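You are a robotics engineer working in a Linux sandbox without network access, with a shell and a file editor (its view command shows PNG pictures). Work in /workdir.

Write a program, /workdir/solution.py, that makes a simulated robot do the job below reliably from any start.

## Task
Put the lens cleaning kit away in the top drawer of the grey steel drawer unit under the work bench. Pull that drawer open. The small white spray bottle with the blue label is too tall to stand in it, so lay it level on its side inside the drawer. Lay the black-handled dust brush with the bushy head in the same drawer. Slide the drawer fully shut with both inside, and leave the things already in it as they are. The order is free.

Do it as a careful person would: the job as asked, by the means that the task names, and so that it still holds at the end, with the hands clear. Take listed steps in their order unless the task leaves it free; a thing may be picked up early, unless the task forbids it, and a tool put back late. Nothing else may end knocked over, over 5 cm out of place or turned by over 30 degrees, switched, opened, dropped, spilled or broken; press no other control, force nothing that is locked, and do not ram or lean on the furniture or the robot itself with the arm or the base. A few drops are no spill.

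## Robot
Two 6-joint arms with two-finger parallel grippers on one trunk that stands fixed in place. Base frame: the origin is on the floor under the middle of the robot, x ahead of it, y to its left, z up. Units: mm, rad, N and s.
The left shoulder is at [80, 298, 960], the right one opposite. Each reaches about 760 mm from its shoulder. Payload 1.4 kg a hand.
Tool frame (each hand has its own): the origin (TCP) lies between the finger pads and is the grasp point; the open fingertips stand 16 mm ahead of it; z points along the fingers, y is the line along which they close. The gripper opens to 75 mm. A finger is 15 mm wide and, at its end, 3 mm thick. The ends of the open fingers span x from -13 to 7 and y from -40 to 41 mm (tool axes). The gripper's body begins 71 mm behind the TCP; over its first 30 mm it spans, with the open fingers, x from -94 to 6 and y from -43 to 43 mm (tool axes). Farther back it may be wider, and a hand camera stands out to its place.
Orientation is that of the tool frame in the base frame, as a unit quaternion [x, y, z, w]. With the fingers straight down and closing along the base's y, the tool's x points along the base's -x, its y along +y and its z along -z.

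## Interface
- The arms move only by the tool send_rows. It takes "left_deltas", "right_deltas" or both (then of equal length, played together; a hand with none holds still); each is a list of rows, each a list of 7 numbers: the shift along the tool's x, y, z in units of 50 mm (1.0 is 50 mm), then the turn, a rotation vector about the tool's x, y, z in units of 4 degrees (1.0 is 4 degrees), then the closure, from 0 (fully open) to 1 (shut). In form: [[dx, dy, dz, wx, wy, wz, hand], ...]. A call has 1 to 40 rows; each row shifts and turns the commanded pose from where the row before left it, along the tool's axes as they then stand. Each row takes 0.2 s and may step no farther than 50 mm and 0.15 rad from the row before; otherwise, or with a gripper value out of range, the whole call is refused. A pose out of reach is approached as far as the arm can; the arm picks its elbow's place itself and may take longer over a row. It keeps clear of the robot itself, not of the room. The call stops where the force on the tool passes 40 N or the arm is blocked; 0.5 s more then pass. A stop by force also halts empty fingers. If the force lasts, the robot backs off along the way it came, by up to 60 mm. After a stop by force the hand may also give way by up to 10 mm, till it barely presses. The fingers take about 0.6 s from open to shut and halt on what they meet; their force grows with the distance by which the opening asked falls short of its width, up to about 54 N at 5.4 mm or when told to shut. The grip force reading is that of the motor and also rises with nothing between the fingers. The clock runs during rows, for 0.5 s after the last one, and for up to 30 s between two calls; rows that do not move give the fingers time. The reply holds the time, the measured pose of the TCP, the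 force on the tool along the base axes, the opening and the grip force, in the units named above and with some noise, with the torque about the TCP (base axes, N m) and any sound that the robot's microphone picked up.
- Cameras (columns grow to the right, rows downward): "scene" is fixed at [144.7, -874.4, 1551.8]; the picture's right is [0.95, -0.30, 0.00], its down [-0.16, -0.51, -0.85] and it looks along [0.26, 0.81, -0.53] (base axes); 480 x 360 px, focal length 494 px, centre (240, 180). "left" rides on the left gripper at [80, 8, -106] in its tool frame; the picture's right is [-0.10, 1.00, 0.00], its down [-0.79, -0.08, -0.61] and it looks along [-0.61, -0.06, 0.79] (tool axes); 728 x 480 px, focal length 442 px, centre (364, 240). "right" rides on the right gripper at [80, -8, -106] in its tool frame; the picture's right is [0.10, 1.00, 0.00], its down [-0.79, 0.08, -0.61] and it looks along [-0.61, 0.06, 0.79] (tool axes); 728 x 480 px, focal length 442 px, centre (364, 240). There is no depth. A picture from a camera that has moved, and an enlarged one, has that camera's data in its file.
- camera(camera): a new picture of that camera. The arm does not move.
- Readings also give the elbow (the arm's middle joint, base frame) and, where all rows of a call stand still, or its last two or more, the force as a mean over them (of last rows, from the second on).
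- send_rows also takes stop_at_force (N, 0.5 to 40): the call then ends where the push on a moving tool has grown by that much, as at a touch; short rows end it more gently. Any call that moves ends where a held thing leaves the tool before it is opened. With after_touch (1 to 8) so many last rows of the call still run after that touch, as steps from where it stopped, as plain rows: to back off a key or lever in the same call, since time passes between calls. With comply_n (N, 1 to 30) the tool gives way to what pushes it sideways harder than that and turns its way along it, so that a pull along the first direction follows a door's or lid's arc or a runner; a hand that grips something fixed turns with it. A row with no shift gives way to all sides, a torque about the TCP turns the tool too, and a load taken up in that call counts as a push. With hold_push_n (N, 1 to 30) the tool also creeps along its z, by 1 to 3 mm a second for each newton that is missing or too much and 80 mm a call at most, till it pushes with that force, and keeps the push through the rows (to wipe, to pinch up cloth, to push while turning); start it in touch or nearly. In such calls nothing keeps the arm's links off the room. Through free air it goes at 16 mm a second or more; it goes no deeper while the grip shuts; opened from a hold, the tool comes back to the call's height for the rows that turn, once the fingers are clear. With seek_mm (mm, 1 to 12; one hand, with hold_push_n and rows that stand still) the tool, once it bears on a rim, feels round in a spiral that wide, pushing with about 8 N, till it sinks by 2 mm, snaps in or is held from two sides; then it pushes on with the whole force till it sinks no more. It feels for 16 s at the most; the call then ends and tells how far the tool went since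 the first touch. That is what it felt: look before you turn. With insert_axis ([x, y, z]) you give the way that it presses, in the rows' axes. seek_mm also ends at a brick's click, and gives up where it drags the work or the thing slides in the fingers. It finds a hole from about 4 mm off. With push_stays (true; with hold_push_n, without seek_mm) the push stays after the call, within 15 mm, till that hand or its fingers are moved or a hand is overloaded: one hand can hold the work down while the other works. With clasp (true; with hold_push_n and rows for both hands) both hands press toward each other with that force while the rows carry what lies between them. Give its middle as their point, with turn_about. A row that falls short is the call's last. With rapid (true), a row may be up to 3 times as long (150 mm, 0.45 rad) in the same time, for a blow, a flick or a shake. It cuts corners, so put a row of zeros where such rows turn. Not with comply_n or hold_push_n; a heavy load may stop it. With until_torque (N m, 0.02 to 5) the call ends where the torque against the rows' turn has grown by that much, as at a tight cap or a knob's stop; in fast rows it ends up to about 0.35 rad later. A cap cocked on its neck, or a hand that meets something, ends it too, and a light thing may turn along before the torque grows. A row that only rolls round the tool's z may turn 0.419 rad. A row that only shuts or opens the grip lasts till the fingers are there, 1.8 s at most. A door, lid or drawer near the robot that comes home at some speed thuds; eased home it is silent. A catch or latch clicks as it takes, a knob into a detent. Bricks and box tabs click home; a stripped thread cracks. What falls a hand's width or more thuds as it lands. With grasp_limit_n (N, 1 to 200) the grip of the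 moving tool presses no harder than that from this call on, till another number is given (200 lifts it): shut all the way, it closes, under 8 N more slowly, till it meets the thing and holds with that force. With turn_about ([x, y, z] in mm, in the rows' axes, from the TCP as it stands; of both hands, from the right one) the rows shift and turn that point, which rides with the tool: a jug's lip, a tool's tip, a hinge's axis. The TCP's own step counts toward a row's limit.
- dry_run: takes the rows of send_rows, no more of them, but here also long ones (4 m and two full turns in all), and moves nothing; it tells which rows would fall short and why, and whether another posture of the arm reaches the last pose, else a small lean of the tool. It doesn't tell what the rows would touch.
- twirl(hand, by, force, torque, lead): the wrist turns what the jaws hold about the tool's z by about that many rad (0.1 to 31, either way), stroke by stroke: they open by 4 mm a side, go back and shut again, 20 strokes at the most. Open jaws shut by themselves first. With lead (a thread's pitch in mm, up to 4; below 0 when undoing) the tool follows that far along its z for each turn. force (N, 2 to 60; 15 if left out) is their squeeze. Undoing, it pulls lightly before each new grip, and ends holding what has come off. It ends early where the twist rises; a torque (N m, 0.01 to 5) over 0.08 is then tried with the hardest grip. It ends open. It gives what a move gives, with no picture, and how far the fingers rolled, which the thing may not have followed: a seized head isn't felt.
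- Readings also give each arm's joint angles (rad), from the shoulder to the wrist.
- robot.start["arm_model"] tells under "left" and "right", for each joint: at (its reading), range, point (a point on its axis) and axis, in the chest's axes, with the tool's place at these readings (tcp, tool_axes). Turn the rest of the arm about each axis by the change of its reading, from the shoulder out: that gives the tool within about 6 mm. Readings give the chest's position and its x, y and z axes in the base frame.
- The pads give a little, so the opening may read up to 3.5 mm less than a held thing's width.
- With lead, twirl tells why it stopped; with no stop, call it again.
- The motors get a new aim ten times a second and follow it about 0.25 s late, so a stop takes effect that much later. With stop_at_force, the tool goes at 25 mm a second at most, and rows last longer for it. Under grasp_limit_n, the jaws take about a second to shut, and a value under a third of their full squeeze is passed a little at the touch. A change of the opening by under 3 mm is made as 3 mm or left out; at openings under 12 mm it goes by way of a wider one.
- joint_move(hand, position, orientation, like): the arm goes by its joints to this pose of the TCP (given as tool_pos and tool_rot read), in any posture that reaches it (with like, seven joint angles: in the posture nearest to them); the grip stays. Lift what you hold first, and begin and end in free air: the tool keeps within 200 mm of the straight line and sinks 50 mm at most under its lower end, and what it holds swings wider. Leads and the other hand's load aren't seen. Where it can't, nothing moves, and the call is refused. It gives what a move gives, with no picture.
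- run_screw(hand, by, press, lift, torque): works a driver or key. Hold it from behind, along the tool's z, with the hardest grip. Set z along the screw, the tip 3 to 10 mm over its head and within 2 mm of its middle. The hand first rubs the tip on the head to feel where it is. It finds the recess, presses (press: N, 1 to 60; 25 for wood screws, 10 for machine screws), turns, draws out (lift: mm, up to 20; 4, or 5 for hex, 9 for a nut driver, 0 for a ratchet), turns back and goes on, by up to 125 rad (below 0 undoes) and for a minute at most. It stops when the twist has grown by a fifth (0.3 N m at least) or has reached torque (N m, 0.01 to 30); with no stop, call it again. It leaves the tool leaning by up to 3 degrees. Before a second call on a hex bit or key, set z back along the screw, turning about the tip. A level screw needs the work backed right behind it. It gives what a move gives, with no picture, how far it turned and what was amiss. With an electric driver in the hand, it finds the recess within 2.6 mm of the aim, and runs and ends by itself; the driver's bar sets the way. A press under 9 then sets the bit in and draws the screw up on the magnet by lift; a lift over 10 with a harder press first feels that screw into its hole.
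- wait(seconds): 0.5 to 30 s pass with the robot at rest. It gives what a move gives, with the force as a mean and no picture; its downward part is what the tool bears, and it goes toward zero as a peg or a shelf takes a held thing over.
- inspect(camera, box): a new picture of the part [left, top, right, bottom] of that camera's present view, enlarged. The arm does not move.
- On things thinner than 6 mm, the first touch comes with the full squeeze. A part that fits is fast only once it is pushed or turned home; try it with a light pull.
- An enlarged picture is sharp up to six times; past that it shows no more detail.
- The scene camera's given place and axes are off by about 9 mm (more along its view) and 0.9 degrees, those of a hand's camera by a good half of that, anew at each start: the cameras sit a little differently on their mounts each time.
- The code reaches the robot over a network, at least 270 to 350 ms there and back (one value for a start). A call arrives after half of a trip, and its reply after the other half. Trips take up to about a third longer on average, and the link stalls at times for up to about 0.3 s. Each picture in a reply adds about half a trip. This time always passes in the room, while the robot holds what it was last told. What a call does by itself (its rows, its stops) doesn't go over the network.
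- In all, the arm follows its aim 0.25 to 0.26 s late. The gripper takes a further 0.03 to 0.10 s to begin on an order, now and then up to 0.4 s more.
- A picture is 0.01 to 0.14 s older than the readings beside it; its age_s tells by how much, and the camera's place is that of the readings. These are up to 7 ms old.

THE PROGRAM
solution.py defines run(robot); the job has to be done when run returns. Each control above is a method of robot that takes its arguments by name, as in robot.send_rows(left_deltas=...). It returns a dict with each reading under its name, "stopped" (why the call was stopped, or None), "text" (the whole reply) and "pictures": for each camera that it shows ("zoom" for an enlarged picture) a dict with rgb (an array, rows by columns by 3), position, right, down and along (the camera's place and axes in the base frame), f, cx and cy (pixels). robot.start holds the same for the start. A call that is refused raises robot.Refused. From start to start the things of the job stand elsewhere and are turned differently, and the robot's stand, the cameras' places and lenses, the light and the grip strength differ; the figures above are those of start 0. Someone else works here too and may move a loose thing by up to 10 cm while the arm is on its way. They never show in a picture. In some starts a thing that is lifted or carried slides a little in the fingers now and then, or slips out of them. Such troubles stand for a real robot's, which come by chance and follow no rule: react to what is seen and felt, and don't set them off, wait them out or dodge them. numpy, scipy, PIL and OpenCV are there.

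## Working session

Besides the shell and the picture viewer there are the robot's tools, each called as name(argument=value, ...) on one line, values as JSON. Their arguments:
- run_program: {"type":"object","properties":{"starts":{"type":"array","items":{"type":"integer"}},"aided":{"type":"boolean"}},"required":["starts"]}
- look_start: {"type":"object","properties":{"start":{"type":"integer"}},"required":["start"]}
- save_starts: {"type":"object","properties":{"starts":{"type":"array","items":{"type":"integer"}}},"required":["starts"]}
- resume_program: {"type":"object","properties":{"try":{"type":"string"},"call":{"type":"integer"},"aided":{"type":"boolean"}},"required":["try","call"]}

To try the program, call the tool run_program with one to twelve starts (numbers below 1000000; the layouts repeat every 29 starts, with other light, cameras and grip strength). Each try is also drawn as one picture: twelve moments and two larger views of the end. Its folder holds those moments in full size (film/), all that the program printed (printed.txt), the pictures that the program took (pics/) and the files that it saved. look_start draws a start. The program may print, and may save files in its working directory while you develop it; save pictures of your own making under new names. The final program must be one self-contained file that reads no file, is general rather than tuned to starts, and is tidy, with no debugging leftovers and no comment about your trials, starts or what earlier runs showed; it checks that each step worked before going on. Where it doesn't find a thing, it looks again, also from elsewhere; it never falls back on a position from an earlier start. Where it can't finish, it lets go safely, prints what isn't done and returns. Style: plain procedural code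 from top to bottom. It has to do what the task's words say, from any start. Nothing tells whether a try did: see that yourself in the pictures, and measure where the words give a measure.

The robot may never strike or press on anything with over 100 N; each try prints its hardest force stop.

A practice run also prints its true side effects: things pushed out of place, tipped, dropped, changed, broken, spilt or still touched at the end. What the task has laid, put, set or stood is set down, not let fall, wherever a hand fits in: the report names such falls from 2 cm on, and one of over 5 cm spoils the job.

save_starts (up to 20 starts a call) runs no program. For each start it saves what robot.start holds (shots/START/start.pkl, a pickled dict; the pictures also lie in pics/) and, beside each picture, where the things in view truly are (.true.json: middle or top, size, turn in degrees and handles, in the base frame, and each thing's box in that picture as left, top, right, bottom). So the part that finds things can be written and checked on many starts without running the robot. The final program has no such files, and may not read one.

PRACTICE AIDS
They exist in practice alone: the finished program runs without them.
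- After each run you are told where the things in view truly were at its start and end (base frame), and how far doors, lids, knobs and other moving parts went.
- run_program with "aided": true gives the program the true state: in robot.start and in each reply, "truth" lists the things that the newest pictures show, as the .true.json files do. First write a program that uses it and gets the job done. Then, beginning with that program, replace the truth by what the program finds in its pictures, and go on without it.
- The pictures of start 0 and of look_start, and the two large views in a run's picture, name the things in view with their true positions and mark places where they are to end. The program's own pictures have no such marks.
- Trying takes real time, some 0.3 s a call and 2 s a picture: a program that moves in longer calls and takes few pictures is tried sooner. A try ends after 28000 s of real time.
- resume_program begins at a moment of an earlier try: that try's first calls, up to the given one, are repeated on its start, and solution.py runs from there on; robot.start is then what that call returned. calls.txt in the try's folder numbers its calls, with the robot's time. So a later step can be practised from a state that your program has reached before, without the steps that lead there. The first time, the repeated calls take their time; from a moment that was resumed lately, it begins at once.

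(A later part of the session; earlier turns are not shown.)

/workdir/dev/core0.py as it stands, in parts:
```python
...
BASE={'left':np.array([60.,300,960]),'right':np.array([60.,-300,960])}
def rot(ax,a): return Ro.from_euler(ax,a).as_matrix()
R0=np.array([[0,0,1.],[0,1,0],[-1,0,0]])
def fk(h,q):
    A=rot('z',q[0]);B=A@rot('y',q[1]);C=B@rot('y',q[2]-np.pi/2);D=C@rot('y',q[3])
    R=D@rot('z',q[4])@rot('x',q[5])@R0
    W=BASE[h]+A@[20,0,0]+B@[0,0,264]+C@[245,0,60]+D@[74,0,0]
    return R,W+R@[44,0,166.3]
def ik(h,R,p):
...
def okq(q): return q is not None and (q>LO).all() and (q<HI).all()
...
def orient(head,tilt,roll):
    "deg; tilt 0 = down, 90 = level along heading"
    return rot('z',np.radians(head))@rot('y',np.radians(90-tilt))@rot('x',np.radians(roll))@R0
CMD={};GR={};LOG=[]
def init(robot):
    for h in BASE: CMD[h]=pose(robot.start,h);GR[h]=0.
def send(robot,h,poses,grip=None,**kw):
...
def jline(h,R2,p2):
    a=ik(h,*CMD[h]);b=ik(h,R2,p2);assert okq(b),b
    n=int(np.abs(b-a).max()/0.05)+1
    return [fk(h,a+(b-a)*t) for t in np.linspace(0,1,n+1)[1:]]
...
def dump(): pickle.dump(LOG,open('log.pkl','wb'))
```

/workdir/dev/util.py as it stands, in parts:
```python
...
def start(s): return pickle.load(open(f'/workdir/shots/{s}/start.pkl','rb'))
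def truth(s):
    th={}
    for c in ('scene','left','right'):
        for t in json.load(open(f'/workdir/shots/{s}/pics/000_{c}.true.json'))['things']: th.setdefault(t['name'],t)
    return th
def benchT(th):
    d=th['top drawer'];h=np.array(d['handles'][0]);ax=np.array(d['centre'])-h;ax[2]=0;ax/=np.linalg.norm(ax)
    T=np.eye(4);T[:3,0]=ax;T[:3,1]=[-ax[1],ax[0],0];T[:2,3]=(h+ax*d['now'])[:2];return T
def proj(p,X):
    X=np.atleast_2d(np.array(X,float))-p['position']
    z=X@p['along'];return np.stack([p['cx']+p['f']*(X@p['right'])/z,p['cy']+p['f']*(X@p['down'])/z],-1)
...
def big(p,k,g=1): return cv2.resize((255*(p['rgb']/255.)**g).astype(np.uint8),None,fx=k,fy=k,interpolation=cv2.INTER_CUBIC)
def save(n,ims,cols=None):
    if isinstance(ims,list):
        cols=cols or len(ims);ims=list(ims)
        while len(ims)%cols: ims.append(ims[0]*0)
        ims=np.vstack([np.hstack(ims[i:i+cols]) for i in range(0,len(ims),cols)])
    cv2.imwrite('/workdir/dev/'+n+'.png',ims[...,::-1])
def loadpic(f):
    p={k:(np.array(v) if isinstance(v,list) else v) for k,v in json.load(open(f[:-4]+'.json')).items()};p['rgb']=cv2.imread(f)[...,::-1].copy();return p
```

View /workdir/dev/a.png

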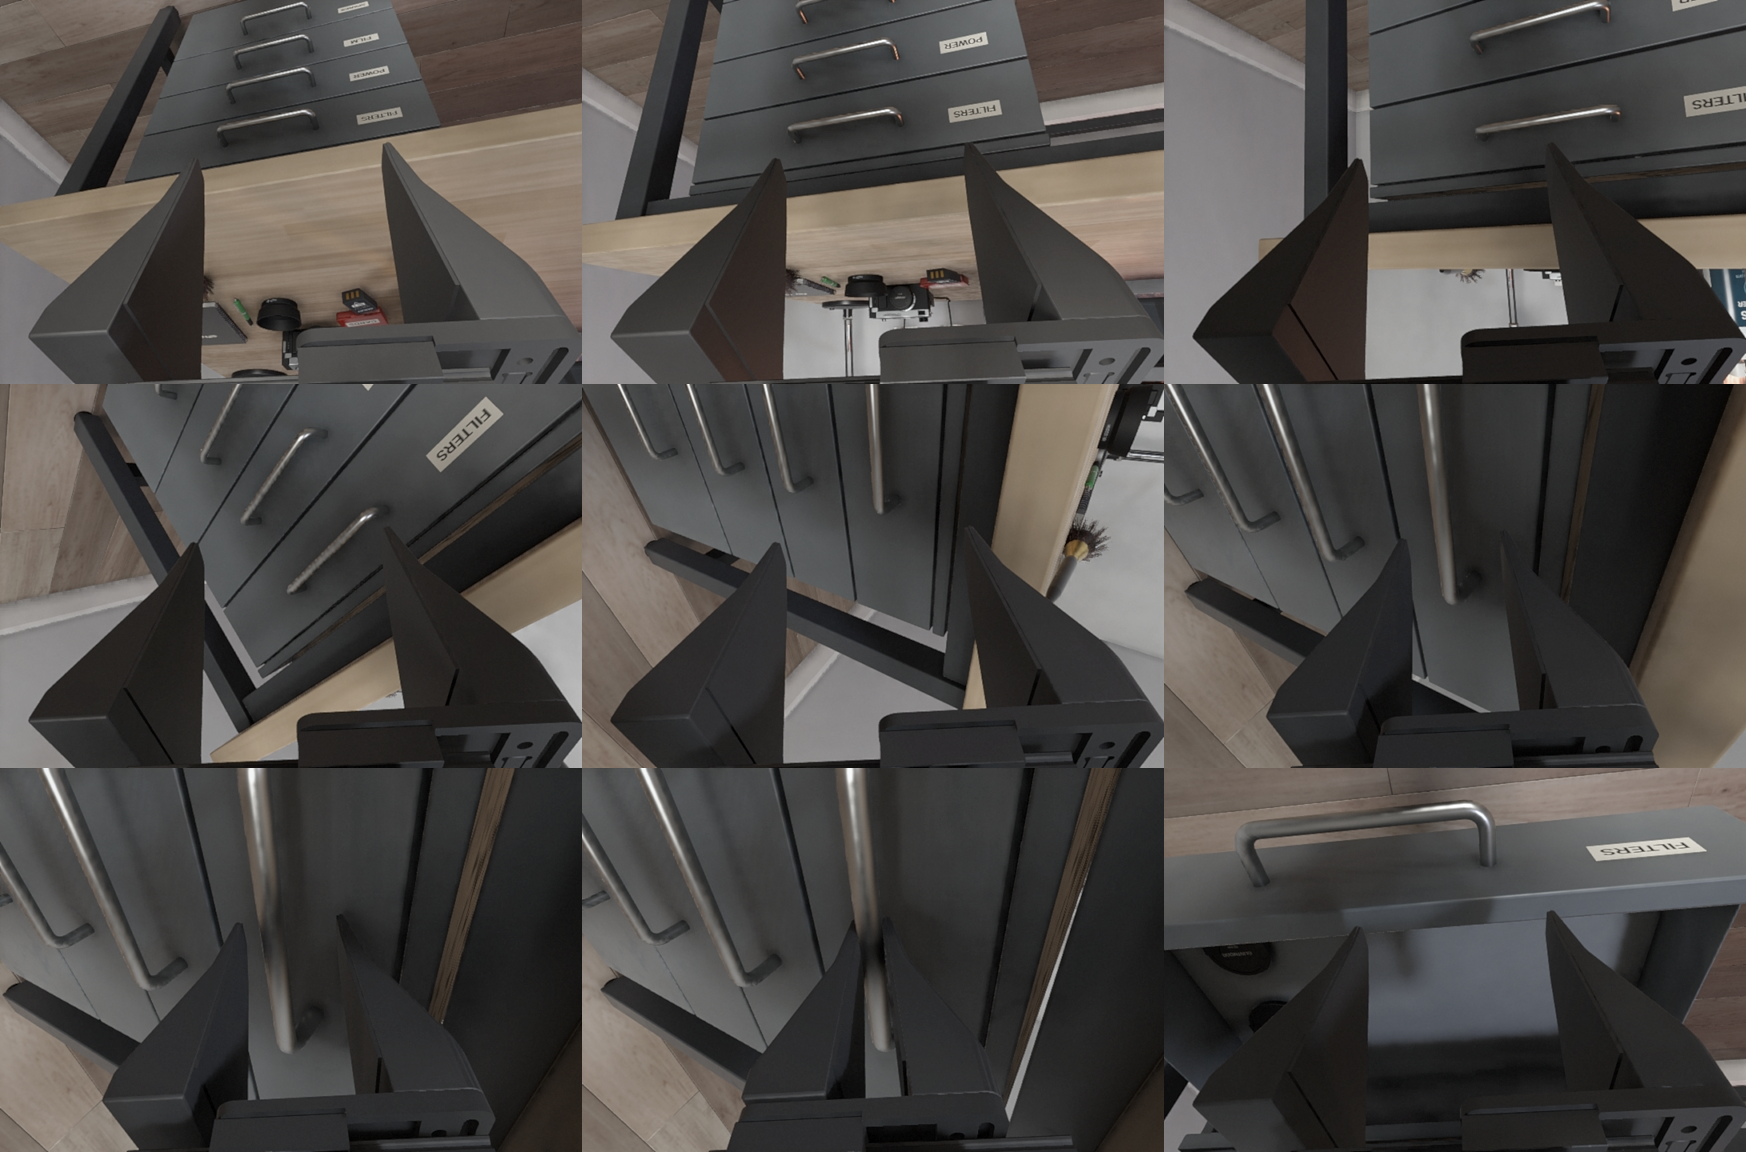

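View /workdir/runs/005_start4/film.png

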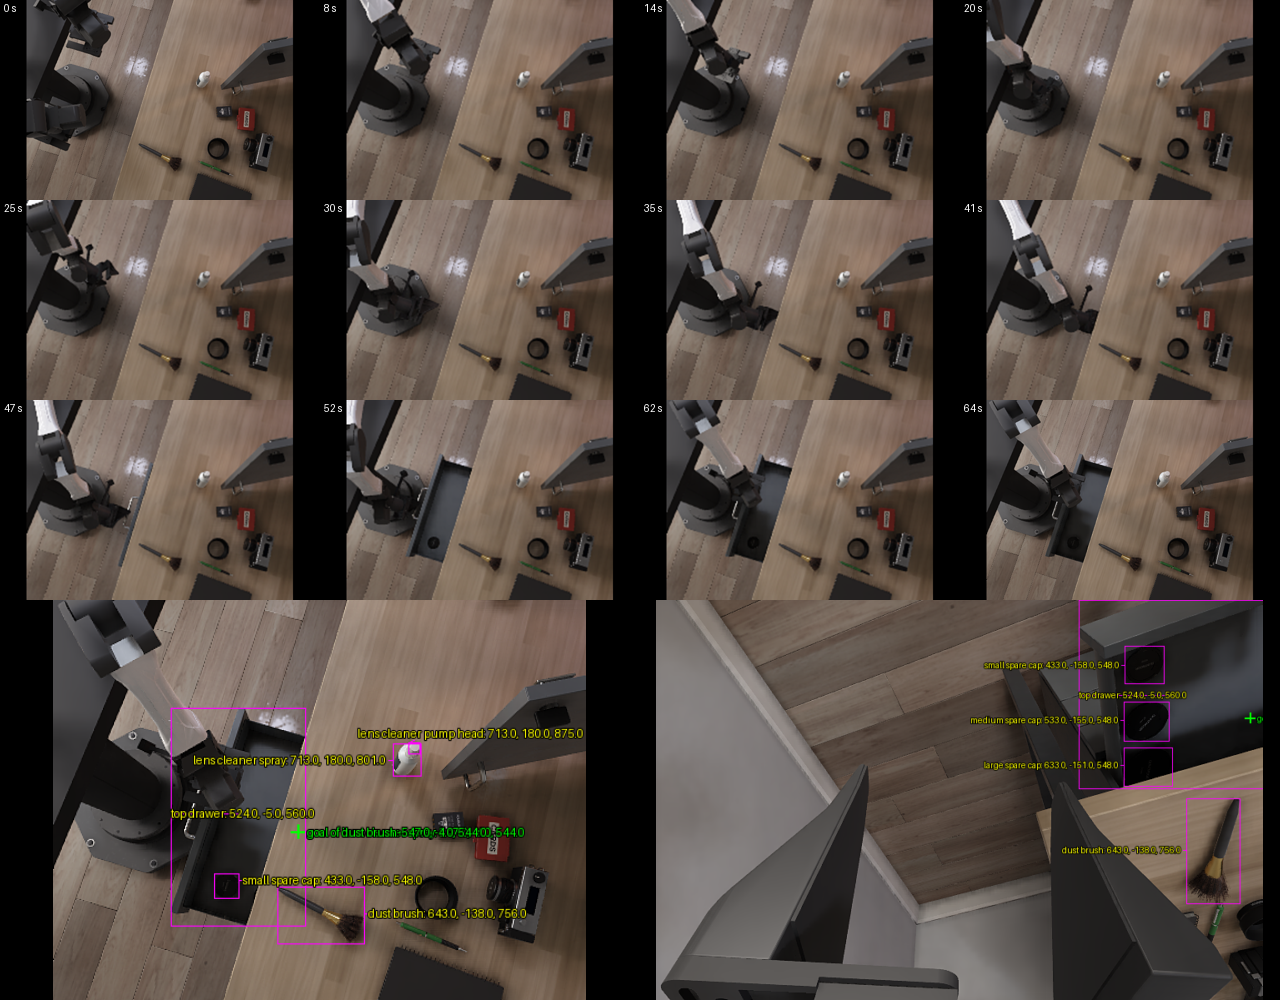

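```bash
cd /workdir; cat > dev/e3.py <<'E'
def run(robot):
    init(robot);rng=np.random.default_rng(1)
    h='left'
    send(robot,'right',jline('right',orient(-70,0,0),np.array([150,-600,1000.])))
    r=send(robot,h,jline(h,orient(0,10,0),np.array([400,300,900.])))
    out=[];q0=ik(h,*CMD[h])
    import time;t0=time.time()
    while len(out)<500:
        k=len(out)%3
        if k==0: p=rng.uniform([100,-150,520],[450,600,800])
        elif k==1: p=rng.uniform([-100,400,520],[400,800,900])
        else: p=rng.uniform([100,-100,750],[400,600,1100])
        q=ik(h,orient(rng.uniform(-100,140),rng.uniform(-30,80),rng.uniform(-120,120)),p)
        if not okq(q) or q[2]<0.6: continue
        ps=[fk(h,q0+(q-q0)*t) for t in np.linspace(0,1,41)[1:]]
        rows=[];R,p=CMD[h]
        for R2,p2 in ps:
            rows.append([float(x) for x in [*(R.T@(p2-p)/50),*(Ro.from_matrix(R.T@R2).as_rotvec()/np.radians(4)),0]]);R,p=R2,p2
        try: t=robot.dry_run(left_deltas=rows)['text']
        except robot.Refused as e: t='REF '+str(e)
        out.append((q0,q,t))
    print(time.time()-t0)
    pickle.dump(out,open('probe.pkl','wb'))
E
cat dev/core0.py dev/e3.py > solution.py
```

```text
(no output)
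```

run_program(starts=[4])

```text
start 4: the program ran to its end; ended at 199 s after 502 calls; force stops 0; side effects: none; picture: runs/006_start4/film.png
truly, at the start (base frame, mm): top drawer middle [754.0, 4.0, 560.0], slid to 0.0 (shut 0.0, open 380.0); lens cleaner spray middle [713.0, 180.0, 801.0], turned -154.0 degrees; dust brush middle [643.0, -138.0, 756.0], turned -8.0 degrees; lens cleaner pump head middle [713.0, 180.0, 875.0], slid to -0.0 (shut 0.0, open 5.0)
truly, at the end (base frame, mm): top drawer middle [754.0, 4.0, 560.0], slid to 0.0 (shut 0.0, open 380.0); lens cleaner spray middle [713.0, 180.0, 801.0], turned -154.0 degrees; dust brush middle [643.0, -138.0, 756.0], turned -8.0 degrees; lens cleaner pump head middle [713.0, 180.0, 875.0], slid to -0.0 (shut 0.0, open 5.0)
truly, parts that move: top drawer slides from 0 (shut) to 380 (open) mm: 0 at the start, 0 to 0 on the way, 0 at the end; lens cleaner pump head slides from 0 (shut) to 5 (open) mm: -0 at the start, -0 to -0 on the way, -0 at the end
253.9422116279602
```

```bash
cd /workdir/dev; cat > t4.py <<'E'
from util import *
import re,collections
D=pickle.load(open('/workdir/runs/006_start4/probe.pkl','rb'))
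C=collections.Counter();ex={}
for q0,q,t in D:
    m=re.search(r'\(row \d+: ([^;]*)',t);k=m.group(1) if m else t[:60];C[k]+=1;ex[k]=t
for k,v in C.items(): print(v,k,'||',ex[k][:330])
E
python3 t4.py
```

```text
395 every row is in reach || every row is in reach
105 the arm would meet the robot's body || left hand would fall short: row 33, 34, 35, 36, 37, 38, 39, 40 (row 33: the arm would meet the robot's body; short by 12.0 mm and 0.035 rad; no clear posture reaches the last pose from here)
```

```bash
cd /workdir/dev; cat > t5.py <<'E'
from util import *
from core0 import *
import re,collections
from scipy.optimize import minimize
D=pickle.load(open('/workdir/runs/006_start4/probe.pkl','rb'))
def parts(q):
    A=rot('z',q[0]);B=A@rot('y',q[1]);C=B@rot('y',q[2]-np.pi/2);Dm=C@rot('y',q[3]);R=Dm@rot('z',q[4])@rot('x',q[5])@R0
    S=BASE['left']+A@[20,0,0];E=S+B@[0,0,264];J=E+C@[245,0,60];W=J+Dm@[74,0,0];P=W+R@[44,0,166.3]
    L=np.linspace
    return dict(upper=L(S+B@[0,0,100],E,8),fore=L(E+C@[60,0,60],J,10),j5=J[None],m6=(W+Dm@[0,0,50])[None],cyl=L(W,P+R@[-44,0,-95],5),cam=(P+R@[92,0,-122])[None],rail=np.array([P+R@[x,y,-80] for x in(-80,-5) for y in(-35,35)]),tip=np.array([P+R@[0,y,z] for y in (-40,40) for z in (10,-40)]))
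def sd(X,lo,hi):
    d=np.maximum(lo-X,X-hi);return np.linalg.norm(np.maximum(d,0),axis=-1)+np.minimum(d.max(-1),0)
free=[];hit=[]
for q0,q,t in D:
    m=re.search(r'\(row (\d+): ',t);n=int(m.group(1)) if m else 41
    if m: hit.append(parts(q0+(q-q0)*n/40))
    free+= [parts(q0+(q-q0)*k/40) for k in range(max(n-3,0),n)]
names=list(free[0]);F={k:np.array([f[k] for f in free]) for k in names};H={k:np.array([f[k] for f in hit]) for k in names}
def dist(G,lo,hi): return np.stack([sd(G[k],lo,hi).min(1) for k in names],1)
for lo,hi in (([-100,-430,800],[160,430,880]),([-100,-430,800],[160,450,880]),([-100,-430,800],[150,430,890])):
    f=dist(F,np.array(lo),np.array(hi));h=dist(H,np.array(lo),np.array(hi));r=f.min(0);print(names,r)
    e=h-r;print(np.sort(e.min(1))[::4],collections.Counter(np.array(names)[e.argmin(1)].tolist()))
for i in np.argsort(-e.min(1))[:14]: print(e[i],H['j5'][i],H['cam'][i],H['tip'][i][0])
q=np.array([-1.15,1.25,1.67,0.01,0.5,0.44]);p=parts(q);print({k:round(sd(p[k],np.array(lo),np.array(hi)).min()) for k in names},p['j5'],p['cam'])
E
python3 t5.py
```

```text
['upper', 'fore', 'j5', 'm6', 'cyl', 'cam', 'rail', 'tip'] [ 31.1  33.1  33.1  61.5  25.6  -5.1  14.8 -12. ]
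[-12.   -7.7  -3.9  -2.8  -2.    0.6   2.2   4.4   5.3   6.6   7.5   8.6   9.6  10.3  11.2  12.4  13.5  14.4  14.5  15.3  16.1  17.5  20.1  25.   28.4  43.9  88.3] Counter({'cam': 27, 'rail': 26, 'fore': 21, 'tip': 20, 'm6': 7, 'cyl': 4})
['upper', 'fore', 'j5', 'm6', 'cyl', 'cam', 'rail', 'tip'] [ 24.5  22.5  22.5  61.5  25.5  -5.6   9.4 -17. ]
[-10.   -6.   -2.3  -0.2   1.6   2.6   2.9   3.9   5.2   6.9   7.9  10.3  11.5  12.5  13.3  15.1  15.8  16.6  18.1  19.4  20.2  21.3  25.1  25.8  29.2  49.2  93.3] Counter({'cam': 27, 'rail': 25, 'tip': 20, 'fore': 18, 'm6': 9, 'cyl': 6})
['upper', 'fore', 'j5', 'm6', 'cyl', 'cam', 'rail', 'tip'] [ 23.2  34.9  34.9  70.9  18.3 -15.1   6.6 -21.3]
[-9.3 -5.4 -2.8 -1.5  3.2  4.8  7.9  9.9 12.9 17.1 18.7 20.  21.2 22.2 23.9 24.8 27.  29.9 30.9 31.9 32.8 33.6 36.1 37.3 44.3 56.  97.9] Counter({'cam': 27, 'rail': 22, 'fore': 21, 'tip': 18, 'm6': 16, 'cyl': 1})
[125.1 263.6 263.6 190.6 160.7 151.8 126.8  97.9] [[ 154.5  350.8 1188.4]] [[  94.3  301.7 1026.8]] [243.3 309.7 954.5]
[131.6 222.2 222.2 152.  120.1 134.2  84.9  71.3] [[ 188.9  289.5 1144.1]] [[  87.7  244.5 1009.1]] [212.6 188.7 915.4]
[146.4 174.6 174.6 115.1 102.7  79.1  62.4  88.5] [[ 247.4  376.5 1075.5]] [[133.1 311.6 954. ]] [254.1 274.3 847. ]
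[140.3 243.  243.  162.8 129.2 159.  104.7  62.1] [[ 230.   265.9 1156.1]] [[  99.3  288.2 1033.9]] [188.7 239.5 903.1]
[146.1 178.9 178.9 118.9  91.1  92.8  56.   70.2] [[ 253.2  264.1 1077.2]] [[116.1 243.9 967.7]] [206.1 184.6 841.7]
[144.1 115.4 115.4  98.  101.2  47.6  68.9  95.1] [[258.  281.6 994.6]] [[182.5 268.9 805.1]] [290.1 390.9 773. ]
[126.8 142.9 142.9  98.1 106.3  45.3  64.3  80.3] [[316.4 136.5 952.5]] [[180.2 109.8 802.9]] [257.8 231.1 720.8]
[139.4  85.5  85.5  78.   80.8  45.   66.9 104.4] [[206.6 485.1 980.8]] [[179.9 379.1 842. ]] [291.1 453.7 744.3]
[121.8  44.3  44.3  44.3  50.1  48.3  46.3 109.8] [[227.5 388.9 905.8]] [[183.2 252.  798.1]] [234.5 323.1 657.4]
[136.8 123.4 123.4 118.6 123.9  40.9  90.  119.5] [[287.2 379.3 968.9]] [[175.8 317.8 841. ]] [283.6 331.8 715.8]
[114.1  83.8  83.8  73.5  99.3  40.4 102.4 155. ] [[259.7  -6.4 935.5]] [[159.  -52.6 776.3]] [297.2 -68.9 686.3]
[134.4 134.2 134.2 125.  132.   38.3  95.1 121.6] [[299.8 414.3 968.5]] [[173.2 368.2 849. ]] [273.  368.  716.5]
[140.2 195.  195.   75.9  71.8 189.9  53.4  37.3] [[ 118.3  148.1 1119.9]] [[ 243.3  220.4 1037.9]] [162.9 263.7 899.5]
[102.1 125.  127.5 116.8 136.3  36.7 119.2 162.2] [[312.    6.4 901.3]] [[168.3  24.  788.5]] [255.5   2.8 649.1]
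{'upper': 102, 'fore': 60, 'j5': 66, 'm6': 103, 'cyl': 91, 'cam': 129, 'rail': 170, 'tip': 210} [[216.4 -49.5 817.4]] [[240.4  73.4 708.4]]
```

```bash
cd /workdir/dev; cat >> t5.py <<'E'
print('----')
def seg(X,a,b):
    d=b-a;t=np.clip(((X-a)*d).sum(-1)/(d*d).sum(-1),0,1);return np.linalg.norm(X-a-t[...,None]*d,axis=-1)
def clear(G,x):
    lo=np.array([-100,-x[0],x[1]]);hi=np.array([x[2],x[0],x[3]]);out=[]
    for k,r in zip(names,x[7:]):
        if k=='upper': out.append(np.full((len(G[k]),3),99.));continue
        X=G[k];a=sd(X,lo,hi).min(1)-r
        b=np.where(X[...,2]<850,np.hypot(X[...,0]-x[15],X[...,1])-x[4],999).min(1)-r
        c=np.minimum(seg(X,np.array([60,300,880.]),np.array([60,300,960.])).min(1)-x[5],seg(X,G['upper'][:,:1]-(G['upper'][:,-1:]-G['upper'][:,:1])*100/164,G['upper'][:,-1:]).min(1)-x[6])-r if k not in('fore','j5') else a*0+99
        out.append(np.stack([a,b,c],-1))
    return np.stack(out,1)
x0=np.array([430,800,160,880,80,40,35, 30,33,35,30,30,25,20,5,0.])
def loss(x):
    f=clear(F,x).min((1,2));h=clear(H,x).min((1,2))
    return np.logaddexp(0,-f/2).sum()+np.logaddexp(0,h/2).sum()+(((x-x0)/25)**2).sum()
x=minimize(loss,x0,method='Powell').x;print(x,loss(x))
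f=clear(F,x);h=clear(H,x);print(np.sort(f.min((1,2)))[:15],np.sort(h.min((1,2)))[-15:])
print(collections.Counter((names[i//3],i%3) for i in h.reshape(len(h),-1).argmin(1)))
E
python3 t5.py | sed -n '/----/,$p'
```

```text
----
[427.4 795.9 157.8 857.7  80.   40.   39.   30.   48.8  35.   30.   35.5  16.1  28.6   9.   -0. ] 154.2359867594109
[-14.2 -11.3  -7.4  -6.9  -5.6  -5.   -4.7  -4.   -2.9  -2.5  -2.5  -2.5  -2.2  -1.9  -1.8] [3.6 4.  5.  5.3 6.  6.2 6.3 6.3 6.5 7.3 8.6 8.6 9.2 9.3 9.3]
Counter({('cam', np.int64(0)): 27, ('fore', np.int64(0)): 25, ('rail', np.int64(0)): 21, ('tip', np.int64(0)): 15, ('cyl', np.int64(0)): 7, ('cam', np.int64(2)): 6, ('rail', np.int64(2)): 3, ('cyl', np.int64(2)): 1})
```

```bash
cd /workdir/dev; cat >> util.py <<'E'
def rect(p,T,o,a,b,na,nb,g=1):
    o,a,b=map(lambda x:np.array(x,float),(o,a,b))
    X=o+np.arange(na)[None,:,None]*a+np.arange(nb)[:,None,None]*b
    uv=proj(p,X.reshape(-1,3)@T[:3,:3].T+T[:3,3]).reshape(nb,na,2).astype(np.float32)-0.5
    return cv2.remap(big(p,1,g),uv[...,0],uv[...,1],cv2.INTER_CUBIC)
E
cat > t6.py <<'E'
from util import *
T=benchT(truth(4));ims=[]
ps=[loadpic(f'/workdir/runs/005_start4/pics/{n}.png') for n in ('000_right','005_left','009_left')]
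for p,T in [(p,T) for p in ps]+[(start(18)['pictures']['scene'],benchT(truth(18)))]:
    im=rect(p,T,(30,350,760),(0,-1,0),(0,0,-1),750,760,0.7)
    for v in range(-300,301,100):
        for z in range(100,701,100): cv2.drawMarker(im,(350-v,760-z),(0,255,0),0,7,1)
    ims.append(im)
save('a',ims,2)
E
python3 t6.py
```

```text
(no output)
```

View /workdir/dev/a.png

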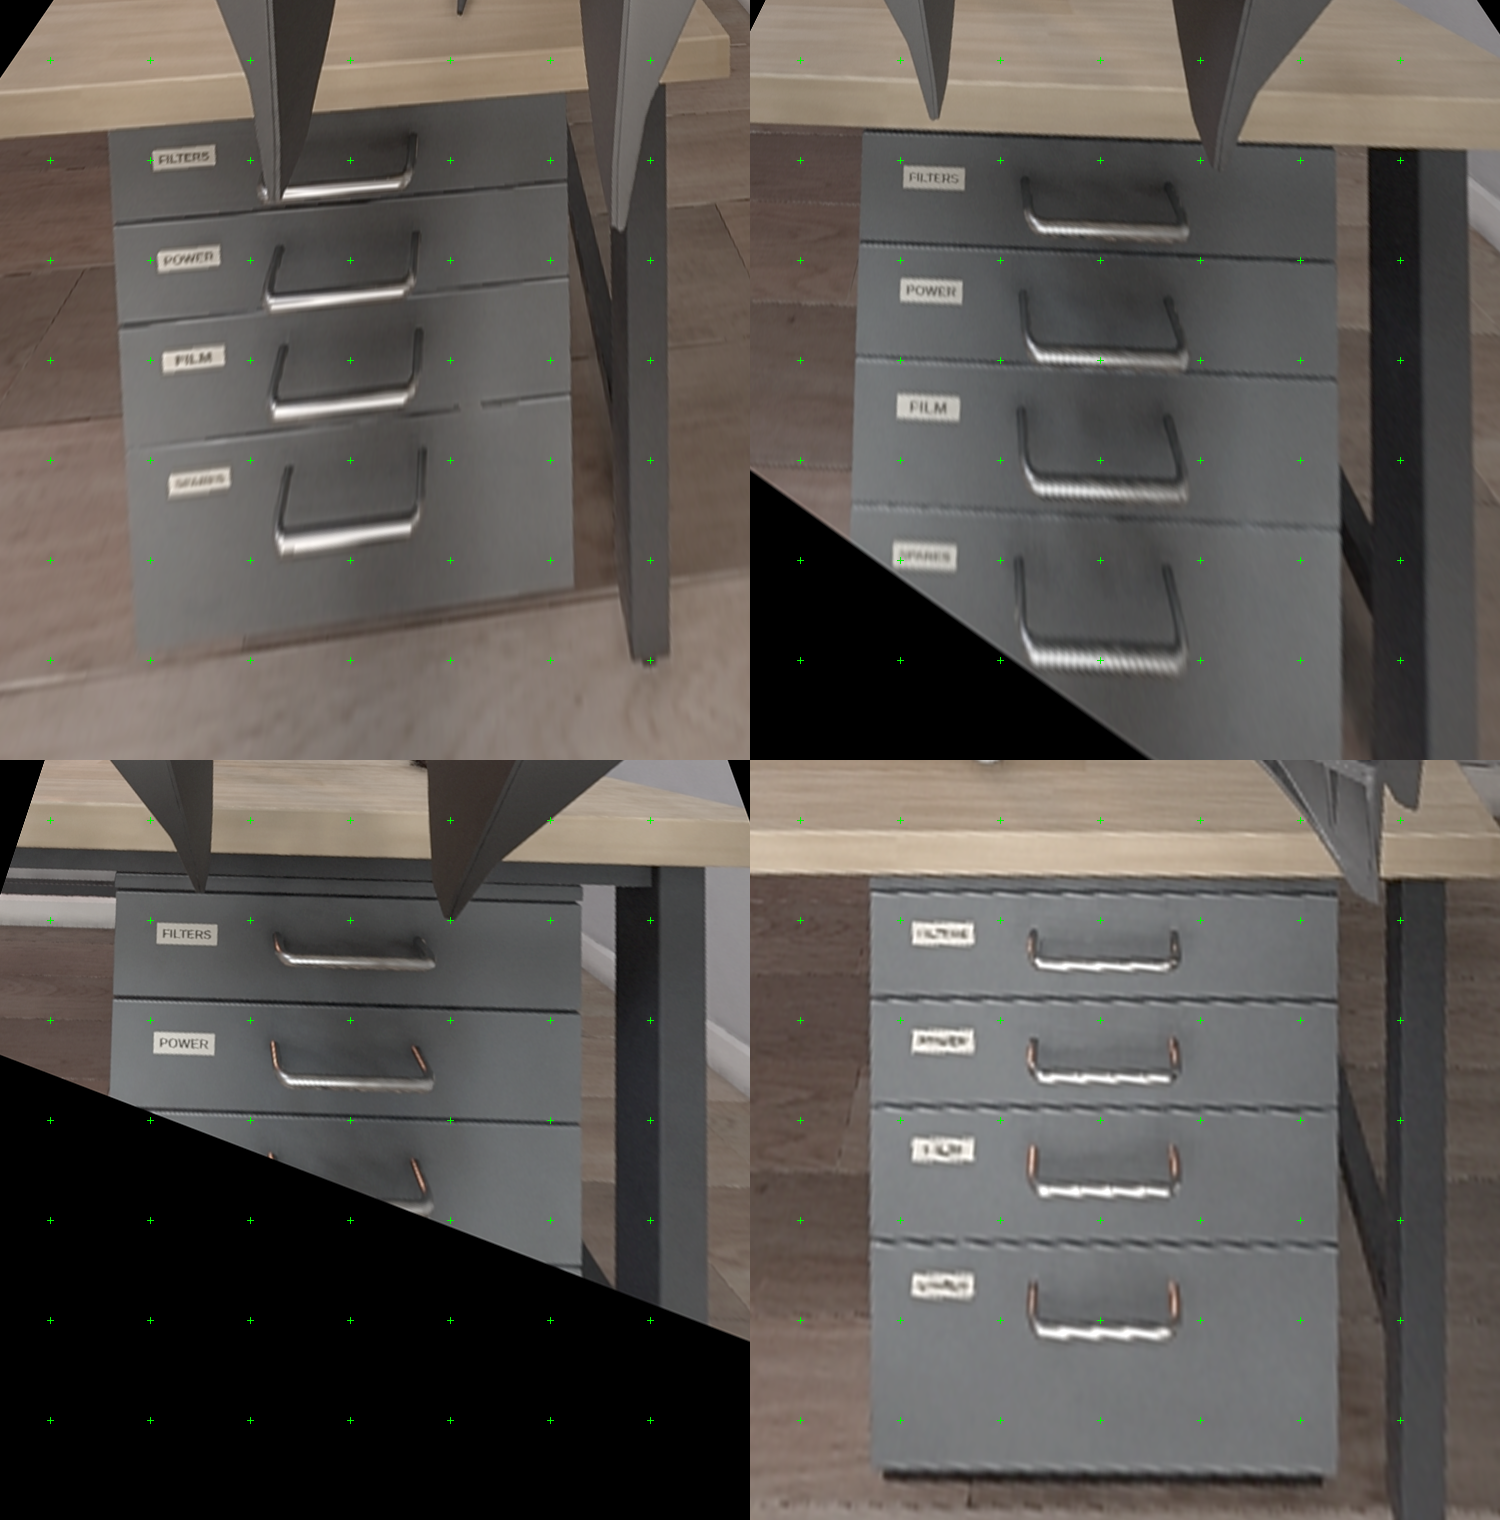

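```bash
cd /workdir/dev; cat > al0.py <<'E'
from util import *
from scipy.optimize import least_squares
from scipy.ndimage import map_coordinates
M0=dict(F=32,g0=632,g1=527,g2=420,g3=285,w=235,lv0=132,lv1=194,l0=592,l1=485,l2=377,l3=243,lh=11,eu=-45,ez=700,bot=58)
def model(M):
    S=[]
    def add(a,b,n,side,kind):
        for p in np.linspace(a,b,n): S.append((p,np.subtract(b,a)/np.linalg.norm(np.subtract(b,a)),side,kind))
    F=M['F']
    for g in('g0','g1','g2','g3'):
        for s in(1,-1): add((F,s*105,M[g]),(F,s*225,M[g]),7,(0,0,1),0)
    for l in('l0','l1','l2','l3'):
        z=M[l];v=(M['lv0']+M['lv1'])/2
        for s in(1,-1): add((F,v-24,z+s*M['lh']),(F,v+24,z+s*M['lh']),4,(0,0,-s),1)
        add((F,M['lv0'],z-6),(F,M['lv0'],z+6),3,(0,1,0),1);add((F,M['lv1'],z-6),(F,M['lv1'],z+6),3,(0,-1,0),1)
    for s in(1,-1): add((F,s*M['w'],100),(F,s*M['w'],620),14,(0,-s,0),2)
    add((M['eu'],-340,M['ez']),(M['eu'],500,M['ez']),36,(0,0,1),3)
    return [np.array(x,float) for x in zip(*S)]
def fingermask():
    m=np.zeros((480,728),np.uint8)
    cv2.fillPoly(m,[np.array([(215,150),(285,150),(285,380),(445,380),(445,150),(520,150),(728,360),(728,480),(0,480),(0,370)])],1);return m>0
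FM=fingermask()
def camT(p,T):
    C=np.eye(4);C[:3,:3]=np.stack([p['right'],p['down'],p['along']],1);u,_,v=np.linalg.svd(C[:3,:3]);C[:3,:3]=u@v;C[:3,3]=p['position'];return np.linalg.inv(T)@C
def pj(p,C,X):
    Y=(X-C[:3,3])@C[:3,:3];return Y[...,:2]/np.maximum(Y[...,2:],1)*p['f']+[p['cx']-.5,p['cy']-.5]
PIV=np.array([0,25,130.])
def moved(C,x):
    D=np.eye(4);D[:3,:3]=Ro.from_rotvec(x[:3]).as_matrix();D[:3,3]=PIV-D[:3,:3]@PIV+x[3:];return C@D
def measure(p,C,mod,rng,hand=True):
    P,D,S,K=mod;uv=pj(p,C,P);t=pj(p,C,P+D)-uv;n=np.stack([-t[:,1],t[:,0]],1);n/=np.linalg.norm(n,axis=1,keepdims=True)+1e-9
    n*=np.sign(((pj(p,C,P+S)-uv)*n).sum(1))[:,None]
    H,W=p['rgb'].shape[:2];ok=(uv>4).all(1)&(uv<[W-4,H-4]).all(1);c=C[:3,3]
    zz=c[2]+(P[:,2]-c[2])*(-45-c[0])/(P[:,0]-c[0]+1e-9);ok&=((zz<695)|(K==3))&(c[0]<-50)
    if hand: iu=np.clip(uv,0,[W-1,H-1]).astype(int);ok&=~FM[iu[:,1],iu[:,0]]
    if 'L' not in p:
        f=cv2.GaussianBlur(p['rgb'].astype(np.float32),(0,0),0.8)+8;p['L']=np.log(f.mean(2));p['Cq']=cv2.GaussianBlur(np.log(f[...,0]/f[...,2]),(0,0),0.7)
    s=np.arange(-rng-3,rng+3.01,0.5);tt=np.stack([-n[:,1],n[:,0]],1)
    G=uv[:,None,None]+s[None,:,None,None]*n[:,None,None]+np.arange(-2,3)[None,None,:,None]*tt[:,None,None]
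    L=map_coordinates(p['L'],[G[...,1],G[...,0]],order=1,mode='nearest').mean(2);Q=map_coordinates(p['Cq'],[G[...,1],G[...,0]],order=1,mode='nearest').mean(2)
    at=lambda A,k:A[:,6+k:A.shape[1]-6+k]
    resp=np.stack([(np.minimum(at(L,6),at(L,-6))-at(L,0))*4,(at(L,2)-at(L,-2))*2,(at(Q,-2)-at(Q,2))*4+abs(at(L,2)-at(L,-2))*1.5,(at(L,2)-at(L,-2))+2*(at(Q,2)-at(Q,-2))])[K.astype(int),np.arange(len(K))]
    j=resp.argmax(1);v=resp.max(1);off=s[6:-6][j]
    return ok,ok&(v>0.2),uv+off[:,None]*n,n
def align(p,T,M=M0,hand=True,x=None):
    C0=camT(p,T);mod=model(M);x=np.zeros(6) if x is None else x
    for rng in(25,20,14,10,6,4,3):
        vis,ok,tg,n=measure(p,moved(C0,x),mod,rng,hand)
        if ok.sum()<20: return None
        f=lambda x:np.r_[((pj(p,moved(C0,x),mod[0][ok])-tg[ok])*n[ok]).sum(1)/(rng/6),x[:3]/0.1,x[3:]/30]
        r=least_squares(f,x,loss='cauchy',x_scale=[.01]*3+[3]*3);x=r.x
    e=r.fun[:-6]*rng/6
    return dict(x=x,C=moved(C0,x),C0=C0,inl=(abs(e)<1.2).sum(),vis=vis.sum(),ok=ok,tg=tg,n=n,e=e)
def show(p,a,M=M0):
    im=big(p,1,.7);P=model(M)[0]
    for q,o in zip(pj(p,a['C'],P),a['ok']): cv2.circle(im,tuple(np.clip(q+.5,-99,999).astype(int).tolist()),1,(0,255,0) if o else (255,0,0),-1)
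    return im
if __name__=='__main__':
    obs=[]
    for s in range(29):
        for h in('left','right','scene'):
            p=start(s)['pictures'][h];a=align(p,benchT(truth(s)),hand=h!='scene')
            if a and a['inl']>60 and a['inl']>0.6*a['vis']: obs.append((f'{s}{h}',p,a))
    for n in('005','009','013','017','021'):
        p=loadpic(f'/workdir/runs/005_start4/pics/{n}_left.png');a=align(p,benchT(truth(4)))
        if a: obs.append((n,p,a))
    for n,p,a in obs: print(n,a['inl'],a['vis'],np.degrees(a['x'][:3]),a['x'][3:],round(np.median(abs(a['e'])),2))
    pickle.dump(obs,open('obs.pkl','wb'))
E
python3 al0.py
```

```text
0scene 146 173 [ 2.  -0.4  0.1] [ 1.2 40.8  3. ] 0.45
2right 113 139 [ 0.2 -1.2  2.3] [ 0.6 -4.8 -0.3] 0.45
3left 102 139 [-1.6 -1.7  1.2] [19.4 -9.8 -2.3] 0.45
3scene 77 93 [-2.4  2.  -0.4] [-36.2 -35.1  84.5] 0.07
5left 80 125 [3.7 2.2 0.1] [10.4 -2.5 11.7] 0.43
5right 113 128 [-2.2 -0.3 -0.8] [ -4.5  -9.4 -22. ] 0.02
5scene 105 159 [ 1.7 -0.6 -0.2] [25.  25.1  1.8] 0.4
6scene 74 121 [ 1.5 -0.2 -0. ] [-18.5  53.5  59.1] 0.49
7right 80 121 [ 2.2 -2.3  0.7] [ -4.  -13.4   0.3] 0.55
8right 116 141 [-0.9  0.3  2.4] [-5.8 -4.8 -8.6] 0.06
8scene 65 94 [-1.   1.5 -1.3] [-18.7   1.1  93.1] 0.05
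9right 84 134 [-0.4  1.   1.2] [ -4.9 -16.1   0.6] 0.52
10scene 103 152 [ 2.5 -1.9 -1. ] [ 20.3  55.5 -28.2] 0.42
12left 116 134 [-1.1 -2.6  4. ] [ 4.6 -3.3  1.4] 0.13
15left 118 139 [-2.5  0.5  2.3] [ 1.5 -4.3 -8.9] 0.08
17right 81 108 [ 1.8 -1.8 -1.2] [-5.3 -7.6 -5.7] 0.41
18scene 157 175 [ 2.4 -0.6 -0. ] [  7.5  40.5 -16.7] 0.53
19right 122 138 [-1.5  0.9 -2.7] [ -8.3 -13.6  -7.9] 0.06
19scene 62 93 [-1.6  0.3 -0.9] [-35.9  11.3 116.2] 0.36
24right 97 123 [ 0.3 -0.   0.6] [-10.3  -4.3  -1. ] 0.32
24scene 92 148 [ 2.1 -1.1 -1.2] [25.9 67.6 16.6] 0.51
25right 104 121 [-0.5  0.1  1.2] [ -7.7  -4.2 -10. ] 0.03
26left 82 123 [1.8 2.5 0.5] [-0.1 -2.6 13. ] 0.42
26scene 103 125 [ 1.2 -0.7 -0.8] [34.7 41.  35.4] 0.39
27scene 96 152 [2.8 0.1 1.1] [-8.7 82.8  8.1] 0.49
28left 124 139 [1.9 0.4 2. ] [ 8.9 -4.1 -6.9] 0.01
28scene 88 109 [3.8 0.3 1.9] [-31.7  79.2   8.1] 0.46
005 64 118 [-4.6  0.7 -0.6] [ -8.  -26.7 -14.2] 0.52
009 52 81 [-0.7  0.7 -1.2] [ 7.2 -3.8 22.1] 0.48
013 36 54 [-1.8  1.  -0.8] [ -5.    1.7 -11.7] 0.46
017 28 54 [ 0.1  0.4 -1.7] [11.5  4.9  7.4] 0.42
021 16 28 [-3.1 -0.2 -0.8] [  6.3 -33.3  -0.7] 0.53
```

```bash
cd /workdir/dev; python3 - <<'E'
s=open('al0.py').read()
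s=s.replace("off=s[6:-6][j]","j=np.clip(j,1,resp.shape[1]-2);i=np.arange(len(j));a,b,c=resp[i,j-1],resp[i,j],resp[i,j+1];off=s[6:-6][j]+np.clip(0.25*(a-c)/np.minimum(a-2*b+c,-1e-6),-.5,.5)")
s=s.replace("x[:3]/0.1,x[3:]/30]","prior(x,hand)]").replace("def align","def prior(x,hand): return np.r_[x[:3]/0.06,x[3:]/12] if hand else np.r_[x[:3]/0.01,x[3:]/7]\ndef align")
s=s.replace("r=least_squares(f,x,loss='cauchy',x_scale=[.01]*3+[3]*3)","r=least_squares(lambda x:(lambda e:np.r_[np.sign(e[:-6])*np.sqrt(np.log1p(e[:-6]**2)),e[-6:]])(f(x)),x,x_scale=[.01]*3+[3]*3)").replace("e=r.fun[:-6]*rng/6","e=f(x)[:-6]*rng/6")
open('al0.py','w').write(s)
E
cat > t7.py <<'E'
from al0 import *
M=dict(M0);pics=[(f'{s}{h}',start(s)['pictures'][h],benchT(truth(s)),h!='scene') for s in range(29) for h in('left','right','scene')]
pics+=[(n,loadpic(f'/workdir/runs/005_start4/pics/{n}_left.png'),benchT(truth(4)),True) for n in('005','009','013','017','021')]
keys=[k for k in M if k not in('bot',)]
for it in range(3):
    obs=[]
    for n,p,T,hand in pics:
        a=align(p,T,M,hand)
        if a and a['inl']>45 and a['inl']>0.5*a['vis']: obs.append((n,p,a,hand))
    m=np.array([M[k] for k in keys],float);xs=[a['x'].copy() for _,_,a,_ in obs]
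    for gn in range(6):
        Ps=[model(dict(zip(keys,m+d)))[0] for d in np.vstack([0*m,np.eye(len(m))*0.1])]
        H=np.eye(len(m))/30**2;g=np.zeros(len(m));back=[]
        for (n,p,a,hand),x in zip(obs,xs):
            f=lambda x,P:np.r_[((pj(p,moved(a['C0'],x),P[a['ok']])-a['tg'][a['ok']])*a['n'][a['ok']]).sum(1)/0.6,prior(x,hand)]
            e=f(x,Ps[0]);w=np.sqrt(1/(1+e**2));w[-6:]=1
            Jx=np.stack([(f(x+d,Ps[0])-e)/d.sum() for d in np.diag([1e-4]*3+[.05]*3)],1)*w[:,None];Jm=np.stack([(f(x,P)-e)/0.1 for P in Ps[1:]],1)*w[:,None];e=e*w
            A=np.linalg.inv(Jx.T@Jx);B=Jx.T@Jm;H+=Jm.T@Jm-B.T@A@B;g+=Jm.T@e-B.T@A@Jx.T@e;back.append((A,B,Jx.T@e))
        dm=-np.linalg.solve(H,g);m+=dm
        for x,(A,B,b) in zip(xs,back): x-=A@(b+B@dm)
    M=dict(zip(keys,np.round(m,1).tolist()));print(len(obs),M,np.sqrt(np.diag(np.linalg.inv(H))))
for (n,p,a,hand),x in zip(obs,xs): print(n,a['inl'],a['vis'],np.degrees(x[:3]),x[3:],round(np.median(abs(a['e'])),2))
E
time python3 t7.py
```

```text
47 {'F': 29.5, 'g0': 642.7, 'g1': 535.0, 'g2': 428.2, 'g3': 294.7, 'w': 232.2, 'lv0': 129.0, 'lv1': 190.5, 'l0': 597.7, 'l1': 490.8, 'l2': 383.4, 'l3': 249.4, 'lh': 11.9, 'eu': -45.8, 'ez': 717.2} [1.9 2.2 2.4 2.7 3.  0.6 0.3 0.5 2.3 2.5 2.8 3.1 0.1 1.8 2.1]
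56 {'F': 31.6, 'g0': 639.5, 'g1': 532.9, 'g2': 425.8, 'g3': 291.9, 'w': 232.4, 'lv0': 128.9, 'lv1': 190.5, 'l0': 595.8, 'l1': 488.5, 'l2': 380.7, 'l3': 246.3, 'lh': 12.0, 'eu': -26.6, 'ez': 702.6} [1.8 2.  2.2 2.5 2.8 0.5 0.3 0.4 2.1 2.3 2.6 2.9 0.1 1.7 1.9]
57 {'F': 31.9, 'g0': 638.3, 'g1': 531.5, 'g2': 424.4, 'g3': 290.4, 'w': 232.6, 'lv0': 129.0, 'lv1': 190.7, 'l0': 594.7, 'l1': 487.2, 'l2': 379.3, 'l3': 244.8, 'lh': 12.0, 'eu': -25.4, 'ez': 700.5} [1.7 2.  2.2 2.5 2.7 0.5 0.3 0.4 2.1 2.3 2.6 2.8 0.1 1.6 1.9]
0scene 147 159 [ 0.2 -0.2  0.3] [-3.8 -6.8 22.4] 0.17
1left 120 126 [-2.8  0.8 -2.7] [-8.7 -7.3 -0.6] 0.11
1right 58 64 [-1.6  2.3 -0.8] [ 0.2 -3.9  3.7] 0.16
1scene 130 149 [ 0.3  0.3 -0.2] [ 8.1 -1.8 -0.7] 0.14
2right 125 135 [ 0.4 -1.1  2.1] [ 0.5 -0.5  5.6] 0.12
2scene 117 133 [ 0.6 -0.3  0.2] [-6.   3.  -2.1] 0.12
3left 123 135 [-1.3 -0.3 -0.3] [ 0.2 -6.2  0.3] 0.13
3scene 85 110 [-0.1  0.6 -0.1] [ 3.4 -6.1 -9.8] 0.11
4left 99 118 [-2.1  0.  -1.1] [-4.6 -1.2 -3.7] 0.13
4right 70 78 [ 1.4 -0.6  3.2] [-6.4 -7.5 -2.3] 0.1
5left 104 125 [3.5 2.2 0. ] [ 7.   1.5 -4.3] 0.12
5right 120 127 [-2.  -0.2 -0.9] [ -4.1  -6.4 -15.3] 0.16
5scene 118 159 [0.5 0.6 0.3] [ 4.5 -4.1 -6.3] 0.1
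6right 70 75 [-2.5  0.7 -2.8] [-1.7 -2.7  2.8] 0.09
6scene 109 115 [ 0.1 -0.8 -0.5] [ 3.9  1.3 -0.5] 0.09
7right 110 120 [ 2.  -1.6 -0.8] [-7.4 -0.4  0.3] 0.1
7scene 65 110 [-0.7  0.3 -0.4] [2.3 1.6 1.5] 0.17
8right 129 137 [-0.7  0.3  2.1] [-4.8  0.8 -2.9] 0.13
8scene 71 96 [ 0.8  0.5 -0.8] [ 5.1 -2.5 -8.8] 0.12
9right 118 130 [-0.1  1.4 -0.3] [-3.2 -1.9  4.4] 0.1
9scene 123 143 [0.4 0.2 0.3] [ 6.2 -3.3 -4.4] 0.1
10right 112 127 [-2.1  1.6 -1.7] [ 5.5 -3.4  0.4] 0.12
10scene 139 153 [-0.5 -0.7 -0.1] [  0.2 -10.1 -16.6] 0.1
11left 88 98 [ 0.3 -0.9  0.4] [-4.1 -1.8  7. ] 0.12
11right 56 61 [ 0.6 -1.4 -1.8] [-3.4 -2.9 11.3] 0.14
12left 130 132 [-1.  -2.3  4. ] [-1.4 -2.3  5.7] 0.16
12scene 116 138 [-0.2 -0.9  0.1] [-7.1 -3.2 -2. ] 0.12
13left 121 133 [-0.1 -1.3  1.2] [-1.2 -4.2  6.5] 0.16
13scene 121 146 [-0.1  0.9  0.1] [  3.2  -4.7 -13.3] 0.11
14scene 113 127 [-0.9  0.8  0.7] [-5.7  0.5  3.1] 0.21
15left 136 139 [-2.4  0.7  2.3] [-3.7 -1.7 -3. ] 0.13
15scene 140 153 [-1.3  0.4  0.9] [-1.8  0.2 -0.3] 0.1
16scene 105 123 [-1.2 -1.   0.6] [-0.3  3.7  3.2] 0.12
17right 88 107 [ 2.1 -1.8 -1.3] [-3.  -3.3  0. ] 0.14
18scene 160 161 [ 0.1 -0.4 -0.3] [ 2.  -6.6  3.7] 0.08
19right 136 137 [-1.3  1.  -2.9] [-6.8 -8.  -1.7] 0.19
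19scene 72 93 [-0.1 -0.9 -0.3] [-5.2  1.3  4.5] 0.17
20scene 120 135 [-0.3  0.2  0.7] [ 4.7 -6.   2.1] 0.11
21right 116 122 [-2.  -0.7 -1.6] [ 3.7 -0.3  0.7] 0.14
21scene 127 142 [-0.9  1.1 -0.7] [10.2  0.8  0.3] 0.1
22scene 123 144 [-0.   0.7 -0.3] [ 5.4 -3.2  5.1] 0.1
23left 54 74 [ 1.9 -0.8  3.4] [11.3 -0.5  2.4] 0.18
23scene 141 143 [-0.2 -0.   0. ] [3.4 9.  2.4] 0.1
24right 115 122 [0.2 0.1 0.3] [-10.9  -2.2   2.5] 0.16
24scene 132 145 [-0.7  0.3 -0.3] [ 0.5  5.4 10. ] 0.16
25left 105 114 [ 2.4  1.6 -0.4] [ 5.1 -2.4  2.4] 0.11
25right 113 121 [-0.3  0.1  1.1] [-5.9 -0.7 -3.1] 0.16
26left 105 123 [1.2 2.6 0.4] [-2.7 -1.7 -7.2] 0.14
26right 69 77 [ 0.1 -1.2 -1. ] [-8.3 -4.9  6.4] 0.14
26scene 124 126 [-0.1  0.9 -0.4] [ 5.5  2.1 -0.2] 0.11
27scene 125 144 [-0.3 -0.2 -0. ] [-2.9 -2.3 11.5] 0.13
28left 129 131 [2.  0.6 2. ] [ 3.7 -2.4 -1.5] 0.15
28scene 102 106 [ 0.6 -1.6  0.4] [-0.3 11.7 -2.5] 0.11
005 119 125 [-2.   0.2 -1.1] [-3.6 -0.4 -5.2] 0.13
009 73 83 [-2.   0.2 -1.1] [-1.9  1.4 -7. ] 0.13
013 49 52 [-1.8  0.5 -0.7] [-1.1  3.6 -5.4] 0.23
017 47 57 [-1.5  1.5 -0.2] [-0.3  6.5 -7.3] 0.21
real	0m21.603s
user	0m21.122s
sys	0m0.500s
```

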